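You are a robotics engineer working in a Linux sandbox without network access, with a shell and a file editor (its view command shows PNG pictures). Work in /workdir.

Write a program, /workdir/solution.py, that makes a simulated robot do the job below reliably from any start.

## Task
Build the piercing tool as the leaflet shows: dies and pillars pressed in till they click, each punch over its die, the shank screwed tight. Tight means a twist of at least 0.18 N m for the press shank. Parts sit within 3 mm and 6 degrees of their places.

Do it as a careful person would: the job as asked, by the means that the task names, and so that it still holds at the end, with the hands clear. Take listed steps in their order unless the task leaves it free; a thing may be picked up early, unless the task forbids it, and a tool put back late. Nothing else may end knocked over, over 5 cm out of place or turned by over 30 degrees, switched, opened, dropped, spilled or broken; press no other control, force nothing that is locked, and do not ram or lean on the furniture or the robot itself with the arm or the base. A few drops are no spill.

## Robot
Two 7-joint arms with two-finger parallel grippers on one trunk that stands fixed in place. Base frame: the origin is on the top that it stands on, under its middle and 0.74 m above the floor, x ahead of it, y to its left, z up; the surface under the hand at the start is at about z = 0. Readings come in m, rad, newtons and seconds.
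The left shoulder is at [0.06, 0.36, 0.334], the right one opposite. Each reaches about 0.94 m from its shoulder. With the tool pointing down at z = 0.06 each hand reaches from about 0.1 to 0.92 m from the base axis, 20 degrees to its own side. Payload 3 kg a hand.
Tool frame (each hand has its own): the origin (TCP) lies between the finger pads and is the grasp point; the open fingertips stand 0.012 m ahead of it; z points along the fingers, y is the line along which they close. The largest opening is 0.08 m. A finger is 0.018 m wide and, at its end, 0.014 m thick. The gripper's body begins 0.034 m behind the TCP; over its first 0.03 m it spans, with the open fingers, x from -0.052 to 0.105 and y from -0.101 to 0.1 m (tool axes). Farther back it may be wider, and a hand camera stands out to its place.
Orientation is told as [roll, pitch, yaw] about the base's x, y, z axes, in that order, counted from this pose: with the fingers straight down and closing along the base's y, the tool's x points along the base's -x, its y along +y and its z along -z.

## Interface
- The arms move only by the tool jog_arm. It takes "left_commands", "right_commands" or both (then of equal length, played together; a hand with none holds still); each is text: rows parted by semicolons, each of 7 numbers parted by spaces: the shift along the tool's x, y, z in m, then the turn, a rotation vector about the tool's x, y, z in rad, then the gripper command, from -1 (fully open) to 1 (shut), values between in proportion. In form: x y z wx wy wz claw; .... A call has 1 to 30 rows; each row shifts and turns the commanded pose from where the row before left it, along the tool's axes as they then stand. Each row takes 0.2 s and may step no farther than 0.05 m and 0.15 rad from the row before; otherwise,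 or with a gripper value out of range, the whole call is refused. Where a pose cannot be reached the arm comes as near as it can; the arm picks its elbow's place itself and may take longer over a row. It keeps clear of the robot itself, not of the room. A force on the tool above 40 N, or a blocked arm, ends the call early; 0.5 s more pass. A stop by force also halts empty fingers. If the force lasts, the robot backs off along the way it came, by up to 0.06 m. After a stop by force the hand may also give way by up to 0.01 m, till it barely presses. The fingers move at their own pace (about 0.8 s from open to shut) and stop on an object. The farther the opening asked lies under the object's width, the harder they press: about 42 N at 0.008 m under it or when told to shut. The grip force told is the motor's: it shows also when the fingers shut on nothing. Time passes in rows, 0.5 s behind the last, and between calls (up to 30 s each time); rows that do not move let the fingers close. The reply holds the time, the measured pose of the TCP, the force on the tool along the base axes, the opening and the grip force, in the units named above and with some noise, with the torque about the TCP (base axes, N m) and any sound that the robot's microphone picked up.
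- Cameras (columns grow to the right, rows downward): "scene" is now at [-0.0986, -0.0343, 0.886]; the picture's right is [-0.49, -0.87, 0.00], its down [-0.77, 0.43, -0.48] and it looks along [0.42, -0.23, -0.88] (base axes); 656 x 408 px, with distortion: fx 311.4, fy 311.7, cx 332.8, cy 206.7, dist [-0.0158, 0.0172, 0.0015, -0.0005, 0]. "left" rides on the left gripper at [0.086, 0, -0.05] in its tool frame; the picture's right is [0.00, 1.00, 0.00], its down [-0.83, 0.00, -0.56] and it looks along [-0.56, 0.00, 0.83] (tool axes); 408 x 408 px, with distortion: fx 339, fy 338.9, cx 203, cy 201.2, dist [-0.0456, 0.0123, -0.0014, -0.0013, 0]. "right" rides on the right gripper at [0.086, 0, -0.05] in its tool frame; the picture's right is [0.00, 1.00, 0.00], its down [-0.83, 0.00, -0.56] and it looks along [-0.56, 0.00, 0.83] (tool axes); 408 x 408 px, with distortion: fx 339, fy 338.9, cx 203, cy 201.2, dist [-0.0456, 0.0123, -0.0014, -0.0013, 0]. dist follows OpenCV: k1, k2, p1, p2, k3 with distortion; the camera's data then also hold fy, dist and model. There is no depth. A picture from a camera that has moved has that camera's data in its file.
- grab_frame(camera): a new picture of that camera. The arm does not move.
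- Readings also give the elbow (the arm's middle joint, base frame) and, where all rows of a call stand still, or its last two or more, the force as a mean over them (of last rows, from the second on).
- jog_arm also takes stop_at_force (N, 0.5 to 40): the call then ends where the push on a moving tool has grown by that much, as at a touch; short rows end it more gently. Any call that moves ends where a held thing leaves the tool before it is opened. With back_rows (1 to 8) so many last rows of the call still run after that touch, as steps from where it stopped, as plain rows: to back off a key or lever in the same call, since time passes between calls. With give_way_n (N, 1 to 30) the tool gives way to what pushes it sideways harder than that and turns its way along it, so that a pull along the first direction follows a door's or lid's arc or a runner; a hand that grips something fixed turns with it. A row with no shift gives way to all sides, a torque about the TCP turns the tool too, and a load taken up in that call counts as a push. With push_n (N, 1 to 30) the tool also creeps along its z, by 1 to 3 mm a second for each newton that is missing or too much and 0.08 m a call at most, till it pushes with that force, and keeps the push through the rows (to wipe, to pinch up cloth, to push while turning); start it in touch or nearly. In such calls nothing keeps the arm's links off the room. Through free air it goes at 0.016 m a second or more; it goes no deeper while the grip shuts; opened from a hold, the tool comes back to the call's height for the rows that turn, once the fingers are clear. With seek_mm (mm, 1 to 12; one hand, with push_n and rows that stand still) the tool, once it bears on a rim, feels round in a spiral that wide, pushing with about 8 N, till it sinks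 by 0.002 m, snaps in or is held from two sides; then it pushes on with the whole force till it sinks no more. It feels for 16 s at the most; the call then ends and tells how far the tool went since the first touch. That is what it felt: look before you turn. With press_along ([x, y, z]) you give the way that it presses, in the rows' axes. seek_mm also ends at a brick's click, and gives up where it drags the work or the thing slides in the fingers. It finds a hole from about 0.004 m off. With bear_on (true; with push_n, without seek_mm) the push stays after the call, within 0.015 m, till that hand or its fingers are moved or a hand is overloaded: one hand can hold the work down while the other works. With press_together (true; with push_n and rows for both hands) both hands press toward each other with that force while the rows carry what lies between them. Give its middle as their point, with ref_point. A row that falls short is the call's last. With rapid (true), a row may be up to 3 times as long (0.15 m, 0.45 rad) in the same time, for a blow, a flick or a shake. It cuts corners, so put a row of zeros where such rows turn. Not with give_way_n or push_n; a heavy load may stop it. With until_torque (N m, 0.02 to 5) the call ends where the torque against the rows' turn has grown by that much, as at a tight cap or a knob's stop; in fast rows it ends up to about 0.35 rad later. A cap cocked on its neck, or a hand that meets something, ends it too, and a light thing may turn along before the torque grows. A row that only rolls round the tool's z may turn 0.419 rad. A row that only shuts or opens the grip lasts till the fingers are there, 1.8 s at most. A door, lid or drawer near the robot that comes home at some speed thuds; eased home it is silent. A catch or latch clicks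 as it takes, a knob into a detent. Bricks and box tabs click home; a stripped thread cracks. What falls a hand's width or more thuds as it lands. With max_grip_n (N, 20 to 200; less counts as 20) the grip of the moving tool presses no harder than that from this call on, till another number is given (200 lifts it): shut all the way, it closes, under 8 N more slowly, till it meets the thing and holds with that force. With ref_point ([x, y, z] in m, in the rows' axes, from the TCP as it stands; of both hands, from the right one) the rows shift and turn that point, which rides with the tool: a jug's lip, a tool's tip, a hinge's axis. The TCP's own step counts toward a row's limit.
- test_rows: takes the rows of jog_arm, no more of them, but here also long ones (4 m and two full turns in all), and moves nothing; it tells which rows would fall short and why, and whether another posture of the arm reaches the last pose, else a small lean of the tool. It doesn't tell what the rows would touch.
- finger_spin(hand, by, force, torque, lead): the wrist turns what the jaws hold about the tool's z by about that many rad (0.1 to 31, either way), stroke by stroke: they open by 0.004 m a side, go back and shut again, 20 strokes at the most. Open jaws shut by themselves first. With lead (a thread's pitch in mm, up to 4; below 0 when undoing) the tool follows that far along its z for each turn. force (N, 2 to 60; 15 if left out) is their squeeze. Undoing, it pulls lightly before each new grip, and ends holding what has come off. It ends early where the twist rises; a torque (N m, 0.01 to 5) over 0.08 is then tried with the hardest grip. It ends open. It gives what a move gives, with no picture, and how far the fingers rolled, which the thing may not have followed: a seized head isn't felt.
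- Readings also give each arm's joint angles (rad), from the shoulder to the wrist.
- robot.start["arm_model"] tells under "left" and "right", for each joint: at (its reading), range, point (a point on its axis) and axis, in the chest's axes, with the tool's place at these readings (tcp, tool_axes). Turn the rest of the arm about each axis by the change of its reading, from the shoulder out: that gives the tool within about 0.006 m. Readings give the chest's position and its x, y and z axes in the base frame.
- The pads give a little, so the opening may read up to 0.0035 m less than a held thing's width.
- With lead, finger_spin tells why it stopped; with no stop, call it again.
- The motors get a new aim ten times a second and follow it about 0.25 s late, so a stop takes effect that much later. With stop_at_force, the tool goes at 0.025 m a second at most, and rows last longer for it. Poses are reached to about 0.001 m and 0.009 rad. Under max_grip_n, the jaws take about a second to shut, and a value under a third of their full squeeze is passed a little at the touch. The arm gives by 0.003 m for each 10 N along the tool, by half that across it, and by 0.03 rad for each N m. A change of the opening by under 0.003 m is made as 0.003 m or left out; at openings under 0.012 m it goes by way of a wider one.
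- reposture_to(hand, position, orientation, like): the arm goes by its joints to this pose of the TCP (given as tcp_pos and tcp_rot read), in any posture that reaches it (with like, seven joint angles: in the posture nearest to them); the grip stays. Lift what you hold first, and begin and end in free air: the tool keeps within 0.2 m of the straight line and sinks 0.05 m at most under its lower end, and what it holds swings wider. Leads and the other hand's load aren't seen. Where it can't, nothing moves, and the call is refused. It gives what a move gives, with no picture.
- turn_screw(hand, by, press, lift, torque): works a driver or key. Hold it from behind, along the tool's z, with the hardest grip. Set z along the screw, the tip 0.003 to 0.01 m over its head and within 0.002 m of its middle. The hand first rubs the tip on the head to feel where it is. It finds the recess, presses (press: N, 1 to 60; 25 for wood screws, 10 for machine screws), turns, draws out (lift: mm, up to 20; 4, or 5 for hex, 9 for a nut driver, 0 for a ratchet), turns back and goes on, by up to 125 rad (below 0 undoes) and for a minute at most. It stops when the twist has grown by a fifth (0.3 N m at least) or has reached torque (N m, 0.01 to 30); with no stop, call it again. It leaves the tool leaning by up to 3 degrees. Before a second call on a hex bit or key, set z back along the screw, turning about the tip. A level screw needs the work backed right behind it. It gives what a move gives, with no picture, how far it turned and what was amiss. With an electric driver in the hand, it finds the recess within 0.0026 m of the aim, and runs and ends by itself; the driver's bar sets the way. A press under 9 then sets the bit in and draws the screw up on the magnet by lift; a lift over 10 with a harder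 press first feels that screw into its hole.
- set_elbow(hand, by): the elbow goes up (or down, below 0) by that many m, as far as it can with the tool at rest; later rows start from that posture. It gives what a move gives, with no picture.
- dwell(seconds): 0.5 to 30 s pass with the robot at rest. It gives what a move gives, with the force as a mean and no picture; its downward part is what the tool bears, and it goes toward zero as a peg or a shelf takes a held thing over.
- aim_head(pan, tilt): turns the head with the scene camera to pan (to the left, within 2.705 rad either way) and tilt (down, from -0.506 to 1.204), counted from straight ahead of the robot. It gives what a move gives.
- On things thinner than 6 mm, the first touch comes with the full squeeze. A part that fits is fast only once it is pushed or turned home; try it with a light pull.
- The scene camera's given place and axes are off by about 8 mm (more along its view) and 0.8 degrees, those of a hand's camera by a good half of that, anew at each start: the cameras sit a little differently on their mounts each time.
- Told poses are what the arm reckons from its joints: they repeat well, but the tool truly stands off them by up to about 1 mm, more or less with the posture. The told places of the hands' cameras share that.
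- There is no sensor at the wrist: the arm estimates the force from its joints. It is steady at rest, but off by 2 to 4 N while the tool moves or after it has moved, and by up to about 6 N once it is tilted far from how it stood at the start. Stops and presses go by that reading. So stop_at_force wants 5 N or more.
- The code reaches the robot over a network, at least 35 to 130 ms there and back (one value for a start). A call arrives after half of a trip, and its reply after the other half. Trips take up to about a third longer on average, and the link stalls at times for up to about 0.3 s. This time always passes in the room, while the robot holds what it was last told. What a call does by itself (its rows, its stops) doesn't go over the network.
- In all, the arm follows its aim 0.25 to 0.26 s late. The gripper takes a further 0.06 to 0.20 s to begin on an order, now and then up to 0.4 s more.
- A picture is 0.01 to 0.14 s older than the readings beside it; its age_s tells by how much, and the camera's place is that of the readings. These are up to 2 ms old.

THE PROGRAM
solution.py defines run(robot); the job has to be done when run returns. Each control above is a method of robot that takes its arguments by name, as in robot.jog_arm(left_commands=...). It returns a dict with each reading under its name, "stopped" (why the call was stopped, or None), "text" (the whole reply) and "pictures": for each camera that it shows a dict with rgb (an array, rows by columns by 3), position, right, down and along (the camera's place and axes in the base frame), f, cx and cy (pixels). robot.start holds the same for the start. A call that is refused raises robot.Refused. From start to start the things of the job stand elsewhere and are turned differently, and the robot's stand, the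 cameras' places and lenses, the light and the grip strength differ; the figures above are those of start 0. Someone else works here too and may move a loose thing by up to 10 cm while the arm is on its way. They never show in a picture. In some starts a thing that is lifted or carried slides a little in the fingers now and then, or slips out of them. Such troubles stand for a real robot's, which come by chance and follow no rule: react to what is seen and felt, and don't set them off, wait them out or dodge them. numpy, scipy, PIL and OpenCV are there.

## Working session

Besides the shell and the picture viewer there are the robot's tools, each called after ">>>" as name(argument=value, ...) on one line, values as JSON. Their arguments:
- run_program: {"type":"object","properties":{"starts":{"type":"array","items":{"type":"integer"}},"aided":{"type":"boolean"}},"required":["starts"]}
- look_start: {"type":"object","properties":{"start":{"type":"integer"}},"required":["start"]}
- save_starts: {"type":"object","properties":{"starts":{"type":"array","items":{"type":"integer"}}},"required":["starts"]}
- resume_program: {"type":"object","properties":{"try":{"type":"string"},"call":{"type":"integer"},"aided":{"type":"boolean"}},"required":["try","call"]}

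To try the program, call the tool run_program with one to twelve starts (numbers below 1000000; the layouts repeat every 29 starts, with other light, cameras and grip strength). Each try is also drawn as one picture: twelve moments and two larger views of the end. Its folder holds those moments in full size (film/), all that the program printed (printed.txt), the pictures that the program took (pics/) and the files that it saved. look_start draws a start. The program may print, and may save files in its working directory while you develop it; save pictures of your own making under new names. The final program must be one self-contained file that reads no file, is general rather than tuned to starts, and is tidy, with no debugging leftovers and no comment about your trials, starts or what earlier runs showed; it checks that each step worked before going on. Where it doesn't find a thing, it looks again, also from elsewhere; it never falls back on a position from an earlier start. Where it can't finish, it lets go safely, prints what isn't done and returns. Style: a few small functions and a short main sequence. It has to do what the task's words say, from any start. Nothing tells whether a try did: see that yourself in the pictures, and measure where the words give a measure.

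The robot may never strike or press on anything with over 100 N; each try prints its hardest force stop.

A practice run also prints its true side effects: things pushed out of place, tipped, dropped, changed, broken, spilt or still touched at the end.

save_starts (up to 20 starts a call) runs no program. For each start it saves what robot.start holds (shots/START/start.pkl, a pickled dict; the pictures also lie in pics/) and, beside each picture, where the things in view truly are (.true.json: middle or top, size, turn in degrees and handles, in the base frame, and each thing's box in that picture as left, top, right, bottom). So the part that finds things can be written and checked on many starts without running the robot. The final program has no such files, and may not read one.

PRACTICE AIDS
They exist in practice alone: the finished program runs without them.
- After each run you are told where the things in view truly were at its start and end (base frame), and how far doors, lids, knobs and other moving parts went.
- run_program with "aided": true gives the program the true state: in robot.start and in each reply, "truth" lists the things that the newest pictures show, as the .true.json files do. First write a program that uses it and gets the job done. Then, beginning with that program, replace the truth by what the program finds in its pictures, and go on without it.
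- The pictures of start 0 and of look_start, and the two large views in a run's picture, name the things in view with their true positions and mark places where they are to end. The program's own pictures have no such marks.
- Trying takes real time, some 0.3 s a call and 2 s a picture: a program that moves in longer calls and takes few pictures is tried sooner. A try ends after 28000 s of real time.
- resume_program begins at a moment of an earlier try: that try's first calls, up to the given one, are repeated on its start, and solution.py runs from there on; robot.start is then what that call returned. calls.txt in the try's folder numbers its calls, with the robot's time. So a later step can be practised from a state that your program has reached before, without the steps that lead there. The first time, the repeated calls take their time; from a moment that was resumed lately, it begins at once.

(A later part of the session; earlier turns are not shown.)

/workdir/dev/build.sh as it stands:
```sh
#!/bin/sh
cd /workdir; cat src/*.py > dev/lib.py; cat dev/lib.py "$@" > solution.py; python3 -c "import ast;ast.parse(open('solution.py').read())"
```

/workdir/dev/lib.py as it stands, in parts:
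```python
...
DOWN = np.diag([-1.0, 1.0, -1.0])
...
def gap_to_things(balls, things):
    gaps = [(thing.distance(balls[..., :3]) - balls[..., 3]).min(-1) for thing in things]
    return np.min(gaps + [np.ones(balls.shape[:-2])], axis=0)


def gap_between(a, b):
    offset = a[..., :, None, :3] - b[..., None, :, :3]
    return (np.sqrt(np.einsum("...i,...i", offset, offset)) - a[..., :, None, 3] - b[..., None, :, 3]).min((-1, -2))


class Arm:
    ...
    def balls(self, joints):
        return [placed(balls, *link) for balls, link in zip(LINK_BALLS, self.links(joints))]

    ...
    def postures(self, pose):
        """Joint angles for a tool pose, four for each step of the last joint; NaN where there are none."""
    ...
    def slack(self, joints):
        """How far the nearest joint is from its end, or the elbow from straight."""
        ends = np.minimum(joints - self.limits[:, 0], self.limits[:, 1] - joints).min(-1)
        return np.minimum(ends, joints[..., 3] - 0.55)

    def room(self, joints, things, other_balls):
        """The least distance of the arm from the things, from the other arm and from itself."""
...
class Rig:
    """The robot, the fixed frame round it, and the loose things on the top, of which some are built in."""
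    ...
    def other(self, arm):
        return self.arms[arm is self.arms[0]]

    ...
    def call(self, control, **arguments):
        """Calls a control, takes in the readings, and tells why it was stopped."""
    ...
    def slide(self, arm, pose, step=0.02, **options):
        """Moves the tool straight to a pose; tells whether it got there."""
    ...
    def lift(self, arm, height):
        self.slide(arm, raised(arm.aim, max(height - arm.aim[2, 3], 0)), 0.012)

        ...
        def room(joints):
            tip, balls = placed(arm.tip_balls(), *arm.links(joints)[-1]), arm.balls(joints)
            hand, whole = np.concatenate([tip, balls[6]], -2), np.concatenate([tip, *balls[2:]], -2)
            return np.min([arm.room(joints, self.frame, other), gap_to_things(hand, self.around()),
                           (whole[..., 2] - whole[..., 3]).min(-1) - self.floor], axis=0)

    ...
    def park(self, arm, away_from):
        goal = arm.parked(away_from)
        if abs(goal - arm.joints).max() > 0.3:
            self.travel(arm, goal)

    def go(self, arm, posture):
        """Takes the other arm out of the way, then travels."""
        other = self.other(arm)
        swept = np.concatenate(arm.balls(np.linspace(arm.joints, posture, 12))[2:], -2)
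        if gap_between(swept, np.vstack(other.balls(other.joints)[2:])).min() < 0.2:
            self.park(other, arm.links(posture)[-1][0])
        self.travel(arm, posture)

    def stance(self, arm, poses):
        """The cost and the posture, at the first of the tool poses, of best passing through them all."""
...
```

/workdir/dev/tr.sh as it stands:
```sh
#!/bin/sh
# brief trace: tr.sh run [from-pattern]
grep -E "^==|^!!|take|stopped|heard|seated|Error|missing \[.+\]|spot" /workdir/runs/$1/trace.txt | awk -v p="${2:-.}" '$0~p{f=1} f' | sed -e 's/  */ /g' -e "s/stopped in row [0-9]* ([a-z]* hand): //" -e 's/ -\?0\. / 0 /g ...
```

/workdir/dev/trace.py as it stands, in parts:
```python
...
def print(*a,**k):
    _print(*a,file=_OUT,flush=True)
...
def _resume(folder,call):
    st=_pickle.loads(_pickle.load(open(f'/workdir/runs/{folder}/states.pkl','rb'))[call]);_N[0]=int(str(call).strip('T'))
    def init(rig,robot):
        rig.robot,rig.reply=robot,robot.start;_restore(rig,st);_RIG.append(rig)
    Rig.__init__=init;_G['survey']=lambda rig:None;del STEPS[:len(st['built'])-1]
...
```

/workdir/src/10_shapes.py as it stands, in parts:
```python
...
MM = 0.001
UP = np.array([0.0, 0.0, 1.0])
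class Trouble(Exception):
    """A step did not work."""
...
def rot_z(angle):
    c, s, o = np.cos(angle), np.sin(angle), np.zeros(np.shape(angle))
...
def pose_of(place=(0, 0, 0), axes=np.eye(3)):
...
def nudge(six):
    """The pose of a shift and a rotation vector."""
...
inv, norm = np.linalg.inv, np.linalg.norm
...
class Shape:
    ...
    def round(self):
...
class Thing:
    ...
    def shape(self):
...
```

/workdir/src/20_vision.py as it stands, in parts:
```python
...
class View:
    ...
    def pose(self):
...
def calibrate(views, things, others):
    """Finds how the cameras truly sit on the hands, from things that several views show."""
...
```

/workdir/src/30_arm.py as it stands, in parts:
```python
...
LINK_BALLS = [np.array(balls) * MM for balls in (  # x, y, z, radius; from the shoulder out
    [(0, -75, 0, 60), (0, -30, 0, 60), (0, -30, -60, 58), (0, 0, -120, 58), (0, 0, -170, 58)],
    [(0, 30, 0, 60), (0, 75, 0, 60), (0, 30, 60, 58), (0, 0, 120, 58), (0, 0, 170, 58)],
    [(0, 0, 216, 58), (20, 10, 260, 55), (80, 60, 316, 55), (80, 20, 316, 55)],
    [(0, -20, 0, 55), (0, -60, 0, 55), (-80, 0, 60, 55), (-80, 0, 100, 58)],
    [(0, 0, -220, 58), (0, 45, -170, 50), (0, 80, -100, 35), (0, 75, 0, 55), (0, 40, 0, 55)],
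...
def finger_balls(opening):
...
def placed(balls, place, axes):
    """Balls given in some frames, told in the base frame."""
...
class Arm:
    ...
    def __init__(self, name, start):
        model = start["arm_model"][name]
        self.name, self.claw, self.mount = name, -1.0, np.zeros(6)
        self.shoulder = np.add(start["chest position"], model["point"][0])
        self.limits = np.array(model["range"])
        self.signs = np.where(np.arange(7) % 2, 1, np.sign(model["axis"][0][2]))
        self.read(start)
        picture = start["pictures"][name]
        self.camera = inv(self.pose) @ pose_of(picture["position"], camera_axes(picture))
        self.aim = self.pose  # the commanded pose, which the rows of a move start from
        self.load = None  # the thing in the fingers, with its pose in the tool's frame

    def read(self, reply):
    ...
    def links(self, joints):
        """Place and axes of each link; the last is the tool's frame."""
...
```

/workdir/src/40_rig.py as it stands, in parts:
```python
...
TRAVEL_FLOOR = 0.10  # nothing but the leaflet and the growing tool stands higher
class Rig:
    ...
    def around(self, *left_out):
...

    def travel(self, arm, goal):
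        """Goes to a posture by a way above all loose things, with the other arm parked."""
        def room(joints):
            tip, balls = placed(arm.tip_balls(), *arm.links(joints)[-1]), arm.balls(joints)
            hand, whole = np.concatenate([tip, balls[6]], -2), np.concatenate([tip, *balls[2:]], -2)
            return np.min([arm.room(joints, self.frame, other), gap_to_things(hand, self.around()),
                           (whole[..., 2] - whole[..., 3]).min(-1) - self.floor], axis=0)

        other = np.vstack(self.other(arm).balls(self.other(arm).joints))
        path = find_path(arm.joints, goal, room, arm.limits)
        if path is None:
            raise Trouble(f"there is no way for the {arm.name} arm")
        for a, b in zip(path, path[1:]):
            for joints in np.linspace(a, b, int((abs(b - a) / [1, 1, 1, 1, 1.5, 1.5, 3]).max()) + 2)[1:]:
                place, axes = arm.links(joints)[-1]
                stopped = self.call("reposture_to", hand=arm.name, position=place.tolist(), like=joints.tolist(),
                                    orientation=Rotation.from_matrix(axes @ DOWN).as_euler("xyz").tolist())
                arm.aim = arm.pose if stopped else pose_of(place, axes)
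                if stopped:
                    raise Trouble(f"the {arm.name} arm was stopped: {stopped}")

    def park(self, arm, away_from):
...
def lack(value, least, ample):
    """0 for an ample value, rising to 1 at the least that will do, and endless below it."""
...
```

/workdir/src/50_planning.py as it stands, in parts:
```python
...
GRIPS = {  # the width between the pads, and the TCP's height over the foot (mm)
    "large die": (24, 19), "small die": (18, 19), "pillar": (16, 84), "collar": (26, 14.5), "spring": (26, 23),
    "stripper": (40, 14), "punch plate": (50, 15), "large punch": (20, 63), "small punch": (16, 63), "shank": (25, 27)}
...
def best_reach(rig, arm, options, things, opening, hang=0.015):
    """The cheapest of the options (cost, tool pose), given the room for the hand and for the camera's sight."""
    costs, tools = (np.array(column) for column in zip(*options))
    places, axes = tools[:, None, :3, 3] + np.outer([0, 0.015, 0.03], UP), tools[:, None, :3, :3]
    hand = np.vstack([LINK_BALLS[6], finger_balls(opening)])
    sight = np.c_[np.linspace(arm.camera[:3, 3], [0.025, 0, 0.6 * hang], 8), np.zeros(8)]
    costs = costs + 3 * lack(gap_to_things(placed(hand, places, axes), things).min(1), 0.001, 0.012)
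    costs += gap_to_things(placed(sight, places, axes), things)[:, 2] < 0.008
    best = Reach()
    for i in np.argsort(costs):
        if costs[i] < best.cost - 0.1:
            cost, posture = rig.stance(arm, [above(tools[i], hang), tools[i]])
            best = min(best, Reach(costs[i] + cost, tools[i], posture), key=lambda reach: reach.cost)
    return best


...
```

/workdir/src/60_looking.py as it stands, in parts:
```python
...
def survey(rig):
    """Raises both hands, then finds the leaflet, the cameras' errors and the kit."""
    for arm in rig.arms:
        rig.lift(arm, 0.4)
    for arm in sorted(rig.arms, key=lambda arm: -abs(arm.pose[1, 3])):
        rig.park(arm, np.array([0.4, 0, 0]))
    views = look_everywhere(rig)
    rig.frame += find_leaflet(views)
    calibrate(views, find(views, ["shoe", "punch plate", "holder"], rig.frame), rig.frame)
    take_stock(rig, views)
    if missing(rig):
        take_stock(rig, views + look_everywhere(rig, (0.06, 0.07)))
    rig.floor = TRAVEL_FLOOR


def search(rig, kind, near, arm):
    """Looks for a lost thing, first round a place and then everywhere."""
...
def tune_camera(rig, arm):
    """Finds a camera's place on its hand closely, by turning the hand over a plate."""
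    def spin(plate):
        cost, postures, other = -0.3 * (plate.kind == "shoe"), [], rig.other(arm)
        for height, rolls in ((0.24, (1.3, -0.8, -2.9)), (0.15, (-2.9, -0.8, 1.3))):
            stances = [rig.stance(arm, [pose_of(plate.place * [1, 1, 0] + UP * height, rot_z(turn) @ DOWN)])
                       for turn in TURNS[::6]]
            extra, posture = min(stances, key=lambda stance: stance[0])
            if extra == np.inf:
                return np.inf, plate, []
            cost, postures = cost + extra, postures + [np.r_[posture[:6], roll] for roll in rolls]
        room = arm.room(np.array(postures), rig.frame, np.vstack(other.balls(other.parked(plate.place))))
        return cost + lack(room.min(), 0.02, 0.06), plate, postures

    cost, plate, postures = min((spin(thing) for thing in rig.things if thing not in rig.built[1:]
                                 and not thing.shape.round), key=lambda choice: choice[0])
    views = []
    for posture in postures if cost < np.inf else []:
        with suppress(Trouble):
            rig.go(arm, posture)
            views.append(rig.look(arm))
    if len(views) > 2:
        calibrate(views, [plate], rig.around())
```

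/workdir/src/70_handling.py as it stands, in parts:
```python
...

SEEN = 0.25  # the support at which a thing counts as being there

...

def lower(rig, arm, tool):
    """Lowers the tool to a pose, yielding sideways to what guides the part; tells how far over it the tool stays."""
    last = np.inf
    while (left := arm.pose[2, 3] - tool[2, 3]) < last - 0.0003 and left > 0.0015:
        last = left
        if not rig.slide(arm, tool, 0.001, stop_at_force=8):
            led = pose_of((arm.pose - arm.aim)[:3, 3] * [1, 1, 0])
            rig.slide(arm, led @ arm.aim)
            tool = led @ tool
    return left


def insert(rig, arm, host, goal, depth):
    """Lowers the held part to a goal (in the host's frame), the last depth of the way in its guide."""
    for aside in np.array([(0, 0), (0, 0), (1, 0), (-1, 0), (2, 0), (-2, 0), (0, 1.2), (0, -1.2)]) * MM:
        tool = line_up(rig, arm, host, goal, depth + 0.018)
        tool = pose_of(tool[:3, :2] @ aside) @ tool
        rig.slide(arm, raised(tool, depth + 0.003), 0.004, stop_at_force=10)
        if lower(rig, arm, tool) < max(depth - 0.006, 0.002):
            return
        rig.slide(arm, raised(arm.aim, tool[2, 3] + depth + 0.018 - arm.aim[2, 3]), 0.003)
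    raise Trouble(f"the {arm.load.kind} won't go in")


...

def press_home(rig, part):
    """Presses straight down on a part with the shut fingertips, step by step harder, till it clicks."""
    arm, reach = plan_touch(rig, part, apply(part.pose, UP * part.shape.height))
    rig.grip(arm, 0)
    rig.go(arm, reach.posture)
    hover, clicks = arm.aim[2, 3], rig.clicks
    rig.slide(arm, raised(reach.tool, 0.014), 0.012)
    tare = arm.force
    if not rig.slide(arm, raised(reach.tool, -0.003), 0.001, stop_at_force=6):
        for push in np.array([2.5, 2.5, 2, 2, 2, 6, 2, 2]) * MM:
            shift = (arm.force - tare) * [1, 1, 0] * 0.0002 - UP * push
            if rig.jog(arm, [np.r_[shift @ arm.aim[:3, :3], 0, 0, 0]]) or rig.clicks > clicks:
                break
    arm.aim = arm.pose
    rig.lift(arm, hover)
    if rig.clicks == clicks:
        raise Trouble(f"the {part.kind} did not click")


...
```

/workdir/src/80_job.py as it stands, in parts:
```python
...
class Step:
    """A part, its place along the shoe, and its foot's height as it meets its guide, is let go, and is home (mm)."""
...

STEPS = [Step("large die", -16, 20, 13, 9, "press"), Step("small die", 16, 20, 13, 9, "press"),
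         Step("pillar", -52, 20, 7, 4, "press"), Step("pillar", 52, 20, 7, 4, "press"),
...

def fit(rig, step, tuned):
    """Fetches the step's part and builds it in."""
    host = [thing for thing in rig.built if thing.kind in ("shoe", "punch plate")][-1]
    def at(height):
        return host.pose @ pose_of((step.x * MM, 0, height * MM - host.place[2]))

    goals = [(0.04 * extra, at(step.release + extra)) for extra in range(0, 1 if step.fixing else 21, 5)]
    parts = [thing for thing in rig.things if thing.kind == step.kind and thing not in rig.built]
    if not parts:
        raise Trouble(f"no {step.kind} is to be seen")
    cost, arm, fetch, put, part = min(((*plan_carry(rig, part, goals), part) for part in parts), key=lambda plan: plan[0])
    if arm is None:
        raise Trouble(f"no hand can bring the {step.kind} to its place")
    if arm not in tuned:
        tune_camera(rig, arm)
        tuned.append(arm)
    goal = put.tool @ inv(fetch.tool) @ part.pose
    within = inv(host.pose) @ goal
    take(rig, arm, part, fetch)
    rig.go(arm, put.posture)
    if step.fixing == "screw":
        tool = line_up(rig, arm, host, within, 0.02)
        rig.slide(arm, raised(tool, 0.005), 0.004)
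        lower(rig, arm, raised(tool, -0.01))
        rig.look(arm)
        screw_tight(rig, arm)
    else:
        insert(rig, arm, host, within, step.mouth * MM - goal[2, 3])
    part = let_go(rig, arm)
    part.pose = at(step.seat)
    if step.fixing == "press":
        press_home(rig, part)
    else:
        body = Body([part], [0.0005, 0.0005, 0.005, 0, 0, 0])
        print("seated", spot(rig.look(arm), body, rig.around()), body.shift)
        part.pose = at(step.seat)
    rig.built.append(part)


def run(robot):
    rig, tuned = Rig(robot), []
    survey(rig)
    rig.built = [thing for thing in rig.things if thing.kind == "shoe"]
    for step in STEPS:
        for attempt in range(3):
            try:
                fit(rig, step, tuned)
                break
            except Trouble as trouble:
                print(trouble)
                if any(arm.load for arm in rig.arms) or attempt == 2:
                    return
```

```bash
cd /workdir && cat > dev/exp_margin.py <<'E'


def run(robot):
    np.set_printoptions(suppress=True,linewidth=200,precision=3)
    rig=Rig(robot)
    for arm in rig.arms: rig.lift(arm,.4)
    for arm in sorted(rig.arms, key=lambda arm: -abs(arm.pose[1, 3])): rig.park(arm, np.array([0.4, 0, 0]))
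    P=pose_of((.53,-.005,0),rot_z(np.radians(-37)))@pose_of((0,-.022,0))
    rig.frame+=[Thing('leaflet',P@nudge([0,0,.133,1.06,0,0])),Thing('far side',P@pose_of((0,.69,0)))];rig.floor=.1
    L,R=rig.arms
    def gaps(arm,q):
        o=rig.other(arm);B=arm.balls(q);ob=o.balls(o.joints)
        return 'other %.3f frame %s self %.3f slack %.2f'%(gap_between(np.vstack(B[2:]),np.vstack(ob)),np.array([gap_to_things(np.vstack(B[2:]),[f]) for f in rig.frame[:4]]),gap_between(np.vstack([B[4][3:],*B[5:]]),np.vstack(B[:2])),arm.slack(q))
    for arm,a,b,yaw,z in ((L,(.3,-.29),(.14,-.34),3.09,.14),(L,(.3,-.29),(.14,-.34),1.5,.14),(L,(.12,-.12),(.08,-.28),1.5,.14),(L,(.24,.05),(.08,.02),3.14,.16),(L,(.24,.05),(.08,.02),1.5,.16),(R,(.36,-.3),(.18,-.34),0,.14),(R,(.36,-.3),(.18,-.34),3,.14),(R,(.14,-.09),(.08,-.24),1.5,.14)):
        poses=[pose_of((*p,z),rot_z(yaw)@DOWN) for p in np.linspace(a,b,17)]
        c,q=rig.stance(arm,poses[:4]);print('==',arm.name,a,b,yaw,c,q)
        if q is None: continue
        try: rig.go(arm,q)
        except Trouble as t: print(t);continue
        mode='rep';last=''
        for p in poses:
            Q=arm.postures(p);d=norm(np.nan_to_num(Q-arm.joints,nan=9),axis=1);q=Q[d.argmin()]
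            o=rig.other(arm)
            if arm.room(q,rig.frame,np.vstack(o.balls(o.joints)))<.004: print(mode,'ok to my limit',last);break
            if mode=='rep':
                try:
                    rig.call('reposture_to',hand=arm.name,position=p[:3,3].tolist(),like=q.tolist(),orientation=Rotation.from_matrix(p[:3,:3]@DOWN).as_euler('xyz').tolist());arm.aim=p
                except Trouble: print('rep last ok',last,'\n refused at',gaps(arm,q));mode='jog'
            if mode=='jog' and not rig.slide(arm,p,stop_at_force=15): print('jog short',gaps(arm,arm.joints),rig.reply['text'][:200]);break
            last=gaps(arm,arm.joints)
        else: print(mode,'ok to the end',last)
        rig.slide(arm,poses[0])
E
sh dev/build.sh dev/exp_margin.py
```

```text
(no output)
```

>>> run_program(starts=[17], aided=true)

```text
start 17: the program ran to its end; ended at 179 s after 123 calls; force stops 0; side effects: none; picture: runs/012_start17/film.png
truly, at the start (base frame, m): die shoe middle [0.379, -0.198, 0.01], turned 156.0 degrees; stripper collar middle [0.489, -0.571, 0.006], turned -115.0 degrees; blue die spring middle [0.505, -0.315, 0.014], turned -119.0 degrees; stripper collar middle [0.273, -0.242, 0.006], turned 26.0 degrees; blue die spring middle [0.332, -0.38, 0.014], turned 106.0 degrees; large piercing punch middle [0.291, -0.008, 0.031], turned -85.0 degrees; small piercing punch middle [0.114, 0.046, 0.031], turned -131.0 degrees; black stripper plate middle [0.21, -0.317, 0.005], turned 177.0 degrees; orange punch plate middle [0.618, -0.338, 0.018], turned 78.0 degrees; guide pillar middle [0.16, -0.013, 0.052], turned -50.0 degrees; guide pillar middle [0.193, -0.053, 0.052], turned -50.0 degrees; large die button middle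 [0.1, -0.141, 0.01], turned -123.0 degrees; small die button middle [0.323, -0.28, 0.01], turned -115.0 degrees; press shank middle [0.228, 0.046, 0.018], turned 136.0 degrees; piercing tool leaflet middle [0.53, -0.005, 0.133], turned -37.0 degrees; reducer leaflet middle [0.605, 0.323, 0.133], turned 135.0 degrees
truly, at the end (base frame, m): die shoe middle [0.379, -0.198, 0.01], turned 156.0 degrees; stripper collar middle [0.489, -0.571, 0.006], turned -115.0 degrees; stripper collar middle [0.273, -0.242, 0.006], turned 26.0 degrees; blue die spring middle [0.332, -0.38, 0.014], turned 106.0 degrees; large piercing punch middle [0.291, -0.008, 0.031], turned -85.0 degrees; small piercing punch middle [0.114, 0.046, 0.031], turned -131.0 degrees; black stripper plate middle [0.21, -0.317, 0.005], turned 177.0 degrees; guide pillar middle [0.16, -0.013, 0.052], turned -50.0 degrees; guide pillar middle [0.193, -0.053, 0.052], turned -50.0 degrees; large die button middle [0.1, -0.141, 0.01], turned -123.0 degrees; small die button middle [0.323, -0.28, 0.01], turned -115.0 degrees; press shank middle [0.228, 0.046, 0.018], turned 136.0 degrees; pillar and punch holder middle [0.21, -0.073, 0.012], turned -50.0 degrees; piercing tool leaflet middle [0.53, -0.005, 0.133], turned -37.0 degrees
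== left (0.3, -0.29) (0.14, -0.34) 3.09 0.32288849373721396 [ 1.093  0.666  0.147  1.615 -0.118  0.87  -1.908]
rep last ok other 0.048 frame [0.247 0.133 0.309 0.067] self 0.408 slack 1.04 
 refused at other 0.037 frame [0.244 0.122 0.31  0.06 ] self 0.408 slack 1.05
jog ok to my limit other 0.007 frame [0.238 0.209 0.282 0.046] self 0.414 slack 0.80
== left (0.3, -0.29) (0.14, -0.34) 1.5 0.27355676751026325 [ 0.642  0.814  0.716  1.587 -0.613  0.977 -3.228]
rep last ok other 0.021 frame [0.282 0.17  0.304 0.045] self 0.409 slack 0.44 
 refused at other 0.012 frame [0.281 0.177 0.301 0.04 ] self 0.409 slack 0.48
jog ok to my limit other 0.016 frame [0.281 0.169 0.304 0.042] self 0.409 slack 0.45
== left (0.12, -0.12) (0.08, -0.28) 1.5 0.8319947524655535 [ 0.94   0.168  0.49   2.454 -0.153  0.544 -3.228]
rep last ok other 0.016 frame [0.125 0.114 0.339 0.047] self 0.309 slack 0.59 
 refused at other 0.006 frame [0.133 0.118 0.337 0.045] self 0.321 slack 0.60
jog ok to my limit other 0.008 frame [0.132 0.117 0.337 0.045] self 0.318 slack 0.60
== left (0.24, 0.05) (0.08, 0.02) 3.14 0.7623635621966991 [-0.102 -0.629  1.309  2.783  0.927  0.79  -2.748]
rep last ok other 0.232 frame [0.078 0.068 0.182 0.236] self 0.076 slack 0.16 
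 refused at other 0.229 frame [0.075 0.058 0.181 0.233] self 0.071 slack 0.16
jog ok to the end other 0.217 frame [0.069 0.028 0.183 0.224] self 0.094 slack 0.15
== left (0.24, 0.05) (0.08, 0.02) 1.5 0.9532304230206452 [ 2.341 -1.195 -1.452  2.733 -1.31   1.274 -2.868]
rep ok to my limit other 0.213 frame [0.069 0.006 0.227 0.217] self 0.095 slack 0.17
== right (0.36, -0.3) (0.18, -0.34) 0 inf [ 2.227  1.052 -1.714  2.902  1.3    1.101 -0.648]
rep ok to my limit 
== right (0.36, -0.3) (0.18, -0.34) 3 inf [-1.84   1.007  1.727  2.904 -1.276  1.06  -1.968]
there is no way for the right arm
== right (0.14, -0.09) (0.08, -0.24) 1.5 3.210725188027812 [ 0.196  0.2    1.202  2.563  2.77  -0.536 -2.928]
rep last ok other 0.305 frame [0.121 0.072 0.357 0.049] self 0.014 slack 0.07 
 refused at other 0.310 frame [0.128 0.074 0.363 0.046] self 0.006 slack 0.06
jog short other 0.323 frame [0.136 0.081 0.374 0.043] self 0.001 slack 0.09 time: 176.9
left_tcp_pos: [-0.1573, 0.8375, 0.5211]
left_tcp_rot: [-0.003, -0.002, 2.0]
left_force: [1.4, 0.1, -0.3]
left_ft_torque: [0.05, 0.05, -0.12]
left_gripper_width: 0.0799
left_grasp_force: 0.
```

```bash
cd /workdir && cat > dev/ed.py <<'E'
def sub(f,*pairs):
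    f='/workdir/src/'+f if '/' not in f else f;s=open(f).read()
    for a,b in zip(pairs[::2],pairs[1::2]):
        assert s.count(a)==1,(f,s.count(a),a)
        s=s.replace(a,b)
    open(f,'w').write(s)
def put(f,name,text):
    "replace a top-level function/class or a method (name with 4 leading spaces)"
    import re
    f='/workdir/src/'+f;s=open(f).read();ind=name[:len(name)-len(name.lstrip())]
    m=re.search(r'^%s(def|class) %s\b.*?(?=^%s[^\s]|^[^\s]|\Z)'%(ind,name.strip(),ind),s,re.S|re.M);assert m,name
    body=m.group(0);tail=body[len(body.rstrip('\n')):]
    s=s[:m.start()]+(text.strip('\n')+tail if text.strip() else '')+s[m.end():];open(f,'w').write(s)
E
cd dev && python3 - <<'E'
from ed import *
sub('40_rig.py','''                place, axes = arm.links(joints)[-1]
                stopped = self.call("reposture_to", hand=arm.name, position=place.tolist(), like=joints.tolist(),
                                    orientation=Rotation.from_matrix(axes @ DOWN).as_euler("xyz").tolist())
                arm.aim = arm.pose if stopped else pose_of(place, axes)
                if stopped:
                    raise Trouble(f"the {arm.name} arm was stopped: {stopped}")
''','''                self.swing(arm, joints)
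''','''    def travel(self, arm, goal):''','''    def swing(self, arm, joints, splits=3):
        """Goes to a nearby posture by the joints or, where the robot finds that too tight, in straight bits."""
        place, axes = arm.links(joints)[-1]
        try:
            reached = not self.call("reposture_to", hand=arm.name, position=place.tolist(), like=joints.tolist(),
                                    orientation=Rotation.from_matrix(axes @ DOWN).as_euler("xyz").tolist())
            arm.aim = pose_of(place, axes) if reached else arm.pose
        except Trouble:
            if splits and abs(joints - arm.joints).max() > 0.25:
                self.swing(arm, (arm.joints + joints) / 2, splits - 1)
                return self.swing(arm, joints, splits - 1)
            reached = self.slide(arm, pose_of(place, axes), 0.005, stop_at_force=15)
        if not reached:
            raise Trouble(f"the {arm.name} arm did not get through")

    def travel(self, arm, goal):''')
sub('30_arm.py','''        self.name, self.claw, self.mount = name, -1.0, np.zeros(6)
''','''        self.name, self.claw, self.mount, self.tuned = name, -1.0, np.zeros(6), False
''')
sub('50_planning.py','''    hand = np.vstack([LINK_BALLS[6], finger_balls(opening)])
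''','',
'''    costs = costs + 3 * lack(gap_to_things(placed(hand, places, axes), things).min(1), 0.001, 0.012)
''','''    for balls, ample in ((LINK_BALLS[6], 0.012), (finger_balls(opening), 0.004)):
        costs = costs + 3 * lack(gap_to_things(placed(balls, places, axes), things).min(1), 0.001, ample)
''','"large die": (24, 19), "small die": (18, 19)','"large die": (24, 20), "small die": (18, 20)')
sub('60_looking.py','''    rig.floor = TRAVEL_FLOOR
''','''    rig.floor, rig.built = TRAVEL_FLOOR, [thing for thing in rig.things if thing.kind == "shoe"]
''','''        calibrate(views, [plate], rig.around())
''','''        calibrate(views, [plate], rig.around())
        arm.tuned = True
''')
put('70_handling.py','lower','''
def lower(rig, arm, tool):
    """Lowers the tool to a pose; tells how far over it the tool stays.

    A part that catches is twisted to and fro under a light push, which lets it slip down a chamfer.
    """
    last, tare = np.inf, arm.force
    while (left := arm.pose[2, 3] - tool[2, 3]) < last - 0.0003 and left > 0.0015:
        last = left
        if not rig.slide(arm, tool, 0.001, stop_at_force=8):
            place, axes = arm.aim[:3, 3] - UP * 0.002, arm.aim[:3, :3]
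            for twist in np.array([1, -1, 0]) * (0.1 if arm.load.shape.round else 0.01):
                rig.slide(arm, pose_of(place, rot_z(twist) @ axes), stop_at_force=20)
            led = pose_of((arm.force - tare) * [1, 1, 0] / STIFFNESS / 2)
            rig.slide(arm, led @ arm.aim, stop_at_force=20)
            tool = led @ tool
    return left
''')
sub('70_handling.py','SEEN = 0.25 ','STIFFNESS = 3300  # the arm\'s, in N/m along the tool; twice that across it\nSEEN = 0.25 ',
'''        for push in np.array([2.5, 2.5, 2, 2, 2, 6, 2, 2]) * MM:
            shift = (arm.force - tare) * [1, 1, 0] * 0.0002 - UP * push
''','''        for force in (10, 18, 26, 33, 36, most):
            shift = (arm.force - tare - UP * force) / STIFFNESS * [0.8, 0.8, 1]
''','def press_home(rig, part):','def press_home(rig, part, most):')
sub('80_job.py','20, 13, 9, "press"), Step("small die", 16, 20, 13,','20, 14, 9, "press"), Step("small die", 16, 20, 14,',
'def fit(rig, step, tuned):','def fit(rig, step):','''    if arm not in tuned:
        tune_camera(rig, arm)
        tuned.append(arm)
''','''    if not arm.tuned:
        tune_camera(rig, arm)
''','rig, tuned = Rig(robot), []','rig = Rig(robot)','''    rig.built = [thing for thing in rig.things if thing.kind == "shoe"]
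''','','fit(rig, step, tuned)','fit(rig, step)','press_home(rig, part)','press_home(rig, part, 60)')
sub('70_handling.py','< max(depth - 0.006, 0.002)','< max(depth - 0.006, 0.002)')
sub('/workdir/dev/trace.py',"    foot=","    if control=='reposture_to' and abs(arm.joints-k['like']).max()>.15: extra['OFF']=(arm.joints.round(2).tolist(),np.round(k['like'],2).tolist())\n    foot=")
E
cd ..; sed -i 's/heard|seated/heard|OFF|seated/' dev/tr.sh; sh dev/build.sh dev/trace.py
```

```text
(no output)
```

>>> run_program(starts=[1,8,17], aided=true)

```text
start 1: the program ran to its end; ended at 664 s after 371 calls; force stops 0; side effects: none; picture: runs/013_start1/film.png
truly, at the start (base frame, m): die shoe middle [0.425, 0.178, 0.01], turned -51.0 degrees; stripper collar middle [0.341, 0.291, 0.006], turned -21.0 degrees; blue die spring middle [0.394, 0.462, 0.014], turned 97.0 degrees; stripper collar middle [0.325, 0.08, 0.006], turned 162.0 degrees; blue die spring middle [0.323, 0.341, 0.014], turned 40.0 degrees; large piercing punch middle [0.292, 0.387, 0.031], turned 126.0 degrees; small piercing punch middle [0.536, 0.237, 0.031], turned 177.0 degrees; black stripper plate middle [0.103, 0.159, 0.005], turned 38.0 degrees; orange punch plate middle [0.232, 0.038, 0.018], turned -6.0 degrees; guide pillar middle [0.558, 0.401, 0.052], turned -128.0 degrees; guide pillar middle [0.526, 0.36, 0.052], turned -128.0 degrees; large die button middle [0.359, 0.374, 0.01], turned -101.0 degrees; small die button middle [0.411, 0.357, 0.01], turned 166.0 degrees; press shank middle [0.576, 0.564, 0.018], turned 161.0 degrees; piercing tool leaflet middle [0.538, -0.045, 0.133], turned -133.0 degrees; pillar and punch holder middle [0.51, 0.34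, 0.012], turned -128.0 degrees
truly, at the end (base frame, m): die shoe middle [0.425, 0.178, 0.01], turned -51.0 degrees; blue die spring middle [0.458, 0.138, 0.056], turned 16.0 degrees; blue die spring middle [0.393, 0.219, 0.056], turned -56.0 degrees; large piercing punch middle [0.292, 0.387, 0.031], turned 126.0 degrees; small piercing punch middle [0.536, 0.237, 0.031], turned 177.0 degrees; black stripper plate middle [0.425, 0.178, 0.037], turned -51.0 degrees; orange punch plate middle [0.232, 0.038, 0.018], turned -6.0 degrees; guide pillar middle [0.393, 0.219, 0.051], turned -141.0 degrees; guide pillar middle [0.458, 0.138, 0.051], turned -141.0 degrees; large die button middle [0.415, 0.191, 0.019], turned -91.0 degrees; small die button middle [0.435, 0.166, 0.019], turned 86.0 degrees; press shank middle [0.576, 0.564, 0.018], turned 161.0 degrees

start 8: the program ran to its end; ended at 753 s after 412 calls; force stops 0; side effects: pt plate is still touched; picture: runs/013_start8/film.png
truly, at the start (base frame, m): die shoe middle [0.406, -0.17, 0.01], turned -144.0 degrees; stripper collar middle [0.576, -0.432, 0.006], turned 130.0 degrees; blue die spring middle [0.241, -0.234, 0.014], turned -25.0 degrees; blue die spring middle [0.296, -0.276, 0.014], turned -84.0 degrees; large piercing punch middle [0.171, -0.188, 0.031], turned 41.0 degrees; small piercing punch middle [0.35, -0.095, 0.031], turned -131.0 degrees; black stripper plate middle [0.387, -0.417, 0.005], turned 33.0 degrees; orange punch plate middle [0.513, -0.276, 0.018], turned -143.0 degrees; guide pillar middle [0.158, 0.007, 0.052], turned -64.0 degrees; guide pillar middle [0.181, -0.039, 0.052], turned -64.0 degrees; large die button middle [0.214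, 0.059, 0.01], turned 45.0 degrees; press shank middle [0.321, -0.045, 0.018], turned -43.0 degrees; piercing tool leaflet middle [0.56, -0.021, 0.133], turned -41.0 degrees; pillar and punch holder middle [0.192, -0.063, 0.012], turned -64.0 degrees; reducer leaflet middle [0.605, 0.323, 0.133], turned 135.0 degrees
truly, at the end (base frame, m): die shoe middle [0.406, -0.17, 0.01], turned -144.0 degrees; blue die spring middle [0.364, -0.201, 0.056], turned -63.0 degrees; large piercing punch middle [0.171, -0.188, 0.031], turned 41.0 degrees; small piercing punch middle [0.35, -0.095, 0.031], turned -131.0 degrees; black stripper plate middle [0.406, -0.17, 0.037], turned -144.0 degrees; orange punch plate middle [0.406, -0.17, 0.142], turned -144.0 degrees; guide pillar middle [0.364, -0.2, 0.051], turned 7.0 degrees; press shank middle [0.321, -0.045, 0.018], turned -43.0 degrees; piercing tool leaflet middle [0.56, -0.021, 0.133], turned -41.0 degrees; pillar and punch holder middle [0.192, -0.063, 0.012], turned -64.0 degrees

start 17: the program ran to its end; ended at 568 s after 317 calls; force stops 0; side effects: none; picture: runs/013_start17/film.png
truly, at the start (base frame, m): die shoe middle [0.379, -0.198, 0.01], turned 156.0 degrees; stripper collar middle [0.489, -0.571, 0.006], turned -115.0 degrees; blue die spring middle [0.505, -0.315, 0.014], turned -119.0 degrees; stripper collar middle [0.273, -0.242, 0.006], turned 26.0 degrees; blue die spring middle [0.332, -0.38, 0.014], turned 106.0 degrees; large piercing punch middle [0.291, -0.008, 0.031], turned -85.0 degrees; small piercing punch middle [0.114, 0.046, 0.031], turned -131.0 degrees; black stripper plate middle [0.21, -0.317, 0.005], turned 177.0 degrees; orange punch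 plate middle [0.618, -0.338, 0.018], turned 78.0 degrees; guide pillar middle [0.16, -0.013, 0.052], turned -50.0 degrees; guide pillar middle [0.193, -0.053, 0.052], turned -50.0 degrees; large die button middle [0.1, -0.141, 0.01], turned -123.0 degrees; small die button middle [0.323, -0.28, 0.01], turned -115.0 degrees; press shank middle [0.228, 0.046, 0.018], turned 136.0 degrees; piercing tool leaflet middle [0.53, -0.005, 0.133], turned -37.0 degrees; reducer leaflet middle [0.605, 0.323, 0.133], turned 135.0 degrees
truly, at the end (base frame, m): die shoe middle [0.379, -0.199, 0.01], turned 157.0 degrees; blue die spring middle [0.505, -0.315, 0.014], turned -119.0 degrees; stripper collar middle [0.427, -0.22, 0.026], turned -28.0 degrees; large piercing punch middle [0.291, -0.008, 0.031], turned -85.0 degrees; small piercing punch middle [0.114, 0.046, 0.031], turned -131.0 degrees; black stripper plate middle [0.21, -0.317, 0.005], turned 177.0 degrees; orange punch plate middle [0.618, -0.338, 0.018], turned 78.0 degrees; guide pillar middle [0.427, -0.22, 0.051], turned -129.0 degrees; press shank middle [0.228, 0.046, 0.018], turned 136.0 degrees; pillar and punch holder middle [0.21, -0.073, 0.012], turned -51.0 degrees; piercing tool leaflet middle [0.53, -0.005, 0.133], turned -37.0 degrees
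```

```bash
cd /workdir && for s in 1 8 17; do dev/tr.sh 013_start$s | grep -v -E "spot|seated|w0.0.*'force'|^==" | cut -c1-190; echo; done; tail -8 runs/013_start8/trace.txt
```

```text
 #6 rep r t14 [ 602.6 -513.8 441. ] F [-1. 0.7 0.9] w80.0 sl1.23 {'OFF': ([0.1, 0.0, -0.38, 1.78, -0.0, 1.36, 0.5], [-0.34, 0.0, 0.06, 1.79, -0.0, 1.3
 #34 rep l t60 [158.1 875.1 484.2] F [1.4 0 0.9] w80.0 sl1.13 {'OFF': ([-0.86, -0.02, -0.54, 1.68, 0.05, 1.62, 0.1], [-1.39, -0.02, -0.01, 1.68, 0.06,
 take right large die [359.4 373.7 0 ] slant 0.25 cost 1.4
 #90 jog r t174 [415.5 190.8 40.3] F [-0.8 2.3 2.3] w22.6 foot [415.3 190.6 18.6] sl0.83 {'stopped': 'force'}
 #95 jog r t180 [415.3 190.6 39.8] F [-1.6 0 1.7] w22.6 foot [415.1 190.4 18.1] sl0.83 {'stopped': 'force'}
 #111 jog r t202 [415. 190.7 40. ] F [-5.1 -4.6 20.8] w0.0 sl0.98 {'heard': 'snap'}
 take right small die [411.6 356.8 0 ] slant 0.25 cost 1.3
 #145 jog r t256 [435.1 165.6 40. ] F [-5.5 -5.1 29.8] w0.0 sl1.00 {'heard': 'snap'}
 #149 rep r t267 [ 258.5 -901.6 463.2] F [0.7 1.1 1. ] w0.0 sl1.19 {'OFF': ([-0.93, 0.0, -0.3, 1.74, 0.01, 1.34, 0.21], [-1.25, 0.01, 0.03, 1.73, 0.01
 take left pillar [557.9 401.3 5. ] slant 0.00 cost 0.2
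 #198 jog l t350 [392.7 219.1 110. ] F [-2.1 1. 16.2] w0.0 sl0.25 {'heard': 'snap'}
 take left pillar [525.9 360.2 5. ] slant 0.00 cost 0.3
 #229 jog l t401 [458. 137.9 109.7] F [ 0.6 0.8 14.6] w0.0 sl0.49 {'heard': 'snap'}
 take right collar [325.2 80.3 0 ] slant 0.00 cost 0.3
 #232 rep l t409 [526.8 587.9 250.2] F [ 3. -2.3 -0.7] w0.0 sl0.77 {'OFF': ([-0.52, 0.02, 0.08, 2.26, -0.05, 0.87, -0.15], [-0.84, 0.02, 0.39, 2.27, -
 #233 rep l t412 [155.4 896.5 381.3] F [ 1.4 -1.7 1.2] w0.0 sl1.05 {'OFF': ([-1.39, -0.04, 0.01, 1.98, -0.04, 1.2, -0.06], [-1.58, -0.04, 0.2, 1.98, -
 #235 rep r t418 [ 246. -894.8 449.6] F [-0.2 0.6 0.8] w40.1 sl1.19 {'OFF': ([-1.49, -0.05, 0.25, 1.84, -0.0, 1.25, 0.06], [-1.27, -0.05, 0.04, 1.84, 
 #236 rep r t421 [ 623.2 -535.5 378.6] F [0.8 0.4 1.1] w40.1 sl1.05 {'OFF': ([-0.91, 0.0, 0.61, 1.99, -0.02, 0.97, 0.12], [-0.46, 0.0, 0.16, 1.99, -0.
 take right collar [340.9 290.2 0 ] slant 0.00 cost 0.0
 take right stripper [103.6 159.1 0 ] slant 0.00 cost 1.7
 take right spring [323.1 341.1 0 ] slant 0.00 cost 0.1
 take left spring [394.3 461.4 0 ] slant 0.00 cost 0.9
 #343 rep r t610 [ 370.4 -863.1 461.2] F [0. 1.2 1.7] w33.8 sl1.15 {'OFF': ([-0.89, 0.04, -0.14, 1.7, 0.04, 1.33, -0.0], [-1.06, 0.04, 0.03, 1.7, 0.03
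 #357 rep l t635 [458. 137.3 148.2] F [ 2.5 1.7 -1. ] w24.9 foot [457.8 137.4 125.3] sl0.49 {'OFF': ([0.13, 0.07, 0.38, 2.55, -0.04, 0.53, -0.09], [0.
 take right punch plate [232.1 38. 0 ] slant 0.00 cost 0.5
 #369 rep l t660 [546.5 544.3 254.7] F [ 0.9 -2.6 -1.2] w33.8 sl0.78 {'OFF': ([-0.29, 0.02, -0.07, 2.26, -0.03, 0.87, -0.07], [-0.6, 0.02, 0.25, 2.27,
!! #371 there is no way for the right arm
 take right punch plate [232.1 38. 0 ] slant 0.00 cost 0.5
!! #371 there is no way for the right arm
 take right punch plate [232.1 38. 0 ] slant 0.00 cost 0.5
!! #371 there is no way for the right arm

 #5 rep l t12 [591.9 520.3 439.9] F [ 0.8 -0.4 0.8] w80.0 sl1.22 {'OFF': ([0.08, -0.02, -0.37, 1.82, -0.01, 1.35, 0.49], [-0.36, -0.02, 0.07, 1.82, -0
 #6 rep l t16 [199.1 884.1 480.4] F [ 1.5 -1.5 0.5] w80.0 sl1.20 {'OFF': ([-1.12, -0.06, -0.18, 1.75, -0.01, 1.45, 0.25], [-1.34, -0.06, 0.03, 1.76, -
 #32 rep l t54 [494.1 649.1 453.4] F [ 1.5 -1.2 -0.1] w80.0 sl1.10 {'OFF': ([-0.44, 0.06, -0.2, 1.65, 0.13, 1.71, 0.18], [-0.6, 0.06, -0.04, 1.64, 0.1
 #33 rep l t56 [158.4 874.3 485.3] F [ 1.4 -0.1 0.3] w80.0 sl1.13 {'OFF': ([-0.81, -0.03, -0.58, 1.68, 0.05, 1.62, 0.11], [-1.39, -0.02, -0.02, 1.67, 
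 #34 rep l t60 [-236.7 793.2 520.3] F [-0.2 -0.4 0.2] w80.0 sl0.84 {'OFF': ([-2.02, -0.1, -0.14, 1.7, -0.02, 1.54, 0.01], [-2.17, -0.1, -0.0, 1.7, -0.
 take right large die [213. 58.6 0 ] slant 0.00 cost 0.5
 #70 rep r t142 [373.3 -54.8 154.3] F [ 0.8 -0.1 -0.4] w38.2 sl0.44 {'OFF': ([0.54, 0.0, 0.24, 2.6, -0.11, 0.55, -0.2], [0.1, 0.01, 0.68, 2.6, -0.12, 
 #83 rep r t165 [547. 47.7 360.4] F [ 1.4 2. -0.3] w22.6 foot [554.9 52.6 342.8] sl0.93 {'OFF': ([0.4, 0.04, 0.3, 2.11, -0.15, 0.52, -1.61], [0.6, 0.0
 #104 jog r t199 [ 417.9 -160.7 40.4] F [-1.2 -0.1 27.9] w0.0 sl0.47 {'heard': 'snap'}
 #109 rep r t212 [ 231.5 -895.3 345.2] F [1.9 1.1 0.4] w0.0 sl1.02 {'OFF': ([-0.57, 0.03, -0.73, 2.01, 0.16, 1.09, -0.05], [-0.79, 0.03, -0.51, 2.01, 
 #110 rep r t214 [-142.2 -874. 431.9] F [ 0.7 1.1 -0.2] w0.0 sl1.18 {'OFF': ([-1.53, -0.04, -0.44, 1.86, 0.07, 1.32, -0.02], [-1.72, -0.04, -0.25, 1.8
 #111 rep r t218 [-400. -613.9 520.5] F [ 0.1 0.5 -0.4] w0.0 sl0.38 {'OFF': ([-2.49, -0.1, -0.14, 1.7, -0.02, 1.54, 0.01], [-2.64, -0.1, 0.0, 1.7, 0.0
 #112 rep l t220 [252.1 902.4 489.3] F [-0.1 -1.1 1.3] w80.0 sl1.16 {'OFF': ([-1.44, -0.02, 0.21, 1.71, -0.01, 1.36, 0.41], [-1.19, -0.02, -0.04, 1.71
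 take left small die [ 258.6 -382.3 0 ] slant 0.00 cost 0.4
!! #134 reposture_to was refused: it found no way there; nothing moved
!! #135 reposture_to was refused: it found no way there; nothing moved
!! #136 reposture_to was refused: it found no way there; nothing moved
!! #136 reposture_to was refused: it found no way there; nothing moved
!! #137 reposture_to was refused: it found no way there; nothing moved
 #168 jog l t310 [ 393.7 -179.1 40.5] F [ 1. 1.1 29.8] w0.0 sl0.96 {'heard': 'snap'}
 take left pillar [180.1 -39.4 5. ] slant 0.00 cost 0.6
 #182 rep l t338 [ 279. -130.5 266.6] F [ 0.2 -0.9 -0.4] w15.4 foot [ 269.1 -141.6 184.2] sl0.79 {'OFF': ([0.42, 0.02, 0.7, 2.25, 0.21, 0.82, -1.0], [
 #201 jog l t371 [ 448.8 -139.9 110.3] F [-2.6 3. 27.5] w0.0 sl1.14 {'heard': 'snap'}
 take left pillar [157.4 7.4 5. ] slant 0.00 cost 2.2
 #236 jog l t431 [ 364.6 -202.8 110.1] F [-1.4 2. 17.8] w0.0 sl1.05 {'heard': 'snap'}
 take right collar [ 574.5 -432.3 0 ] slant 0.00 cost 0.2
 #241 rep l t444 [283.7 887.4 465.6] F [ 0 -1.5 -0.2] w0.0 sl1.19 {'OFF': ([-0.85, -0.0, -0.33, 1.74, 0.02, 1.35, 0.24], [-1.19, 0.0, 0.02, 1.74, 0.02
 take left collar [ 281.3 -469.4 0 ] slant 0.50 cost 3.0
 #268 rep r t500 [ 495.5 -633. 252.8] F [1.4 0.8 0.7] w34.4 sl0.75 {'OFF': ([-0.34, 0.0, -0.22, 2.28, -0.02, 0.86, -0.23], [-0.78, 0.0, 0.22, 2.29, -0
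 take right stripper [ 386.5 -416.9 0 ] slant 0.25 cost 1.9
 #301 rep l t564 [697.5 438. 389.4] F [-0.4 -1.9 1.1] w33.8 sl1.08 {'OFF': ([0.09, 0.07, -0.2, 1.95, -0.04, 0.75, 0.08], [-0.09, 0.07, -0.03, 1.95, -0
 #302 rep l t567 [356.4 875.5 452.4] F [ 0.8 -1.2 0.5] w33.8 sl1.21 {'OFF': ([-0.4, -0.02, -0.64, 1.83, -0.04, 1.14, 0.06], [-1.03, -0.02, -0.01, 1.83
 #303 rep l t571 [-143.8 843.1 520.6] F [ 2. -2. 0.7] w33.8 sl1.10 {'OFF': ([-1.77, -0.1, -0.19, 1.7, -0.02, 1.54, 0.01], [-1.97, -0.1, -0.0, 1.7, -0.
!! #314 the stripper is not where it was
 take left stripper [ 376.7 -362.2 0 ] slant 0.00 cost 0.6
 take left spring [ 295.7 -276.4 0 ] slant 0.00 cost 0.0
 take left spring [ 240.5 -234. 0 ] slant 0.00 cost 0.0
 take left punch plate [ 512.3 -276.7 0 ] slant 0.00 cost 0.2
!! #407 the shoe is not where it was

 #6 rep l t18 [197.7 902. 483.8] F [-0.5 -0.7 -0.9] w79.9 sl1.14 {'OFF': ([-0.77, -0.01, -0.55, 1.69, -0.01, 1.46, 0.23], [-1.34, -0.01, 0.02, 1.69, -
 #32 rep l t58 [493.1 649.7 449.7] F [ 1.4 -1.2 -1.1] w79.9 sl1.11 {'OFF': ([-0.43, 0.06, -0.22, 1.66, 0.12, 1.7, 0.19], [-0.61, 0.06, -0.03, 1.65, 0.
 #33 rep l t61 [158.9 875.2 484.9] F [ 0.5 0.3 -0.4] w79.9 sl1.13 {'OFF': ([-0.8, -0.02, -0.6, 1.68, 0.04, 1.62, 0.11], [-1.39, -0.02, -0.02, 1.68, 0.
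 #34 rep l t64 [-236.6 791.9 521.3] F [ 1. 1. -0.7] w79.9 sl0.85 {'OFF': ([-2.01, -0.1, -0.15, 1.7, -0.02, 1.54, 0.01], [-2.17, -0.1, -0.0, 1.7, -0.0,
 #51 rep r t118 [ 408.2 -748.5 449.4] F [ 0.6 0.9 -1.7] w79.9 sl1.10 {'OFF': ([-0.67, 0.06, -0.22, 1.65, 0.13, 1.71, 0.18], [-0.86, 0.06, -0.03, 1.65,
 #54 rep l t126 [257.7 901.2 490.2] F [ 0.2 -0.3 -0.1] w79.9 sl1.15 {'OFF': ([-1.42, -0.01, 0.2, 1.7, -0.0, 1.36, 0.4], [-1.17, -0.01, -0.05, 1.7, -0.
 take left large die [ 100. -140.7 0 ] slant 0.00 cost 0.4
 #109 jog l t221 [ 392.7 -204.8 40.2] F [-1.7 4. 26.2] w0.0 sl0.98 {'heard': 'snap'}
 take left small die [ 322.9 -280.2 0 ] slant 0.00 cost 0.0
 #141 jog l t271 [ 363.5 -191.7 40.4] F [-2.6 6.2 26.6] w0.0 sl0.97 {'heard': 'snap'}
 take left pillar [193.2 -52.9 5. ] slant 0.00 cost 0.4
 #174 jog l t326 [ 426.5 -220.4 110.3] F [-0.8 2.9 18.8] w0.0 sl1.03 {'heard': 'snap'}
 take left pillar [160.1 -12.7 5. ] slant 0.00 cost 2.1
 #208 jog l t389 [ 331.7 -179.5 110.3] F [-1.1 3.4 18.7] w0.0 sl0.98 {'heard': 'snap'}
 take left collar [ 272.5 -241.8 0 ] slant 0.00 cost 0.0
 #235 rep l t438 [234.5 917.4 472.9] F [ 0.9 -0.3 -1. ] w33.8 sl1.13 {'OFF': ([-1.12, 0.03, -0.15, 1.68, 0.0, 1.37, -0.01], [-1.31, 0.03, 0.05, 1.68, 
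 #237 rep r t444 [ -5.1 -913.2 427.1] F [-0.9 0.3 -1.2] w79.9 sl0.97 {'OFF': ([-1.89, -0.02, 0.21, 1.85, -0.02, 1.31, 0.44], [-1.69, -0.02, 0.02, 1.84
 take right collar [ 488.8 -571.9 0 ] slant 0.00 cost 0.2
 take left stripper [ 210.8 -316.7 0 ] slant 0.00 cost 2.1
!! #287 reposture_to was refused: it found no way there; nothing moved
!! #288 reposture_to was refused: it found no way there; nothing moved
!! #297 the fingers missed the stripper
 take left stripper [ 209.6 -316.5 0 ] slant 0.00 cost 1.9
!! #297 reposture_to was refused: it found no way there; nothing moved
!! #305 the fingers missed the stripper
 take left stripper [ 209.6 -316.6 0 ] slant 0.00 cost 1.9
!! #305 reposture_to was refused: it found no way there; nothing moved
!! #313 the fingers missed the stripper

    #405 rep l t752 [ 406.3 -170.   139.9] F [ 0.3 -0.9 -1.2] w49.9 foot [ 406.2 -170.1  124.6] sl0.49 
   spot v66 punch plate 0.55 [-0.1  0.1  0.4  1.1  3.1 -0.6]
   spot v66 punch plate 0.55 [-0.1  0.1  0.4  1.1  4.2 -0.7]
   spot v66 punch plate 0.55 [-0.1  0.1  0.4  1.3  4.4 -0.6]
   spot v66 shoe 0.19 [-0.3  0.2 -0.2  0.   0.   4.1]
!! #407 the shoe is not where it was
the shoe is not where it was
end cpu98
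```

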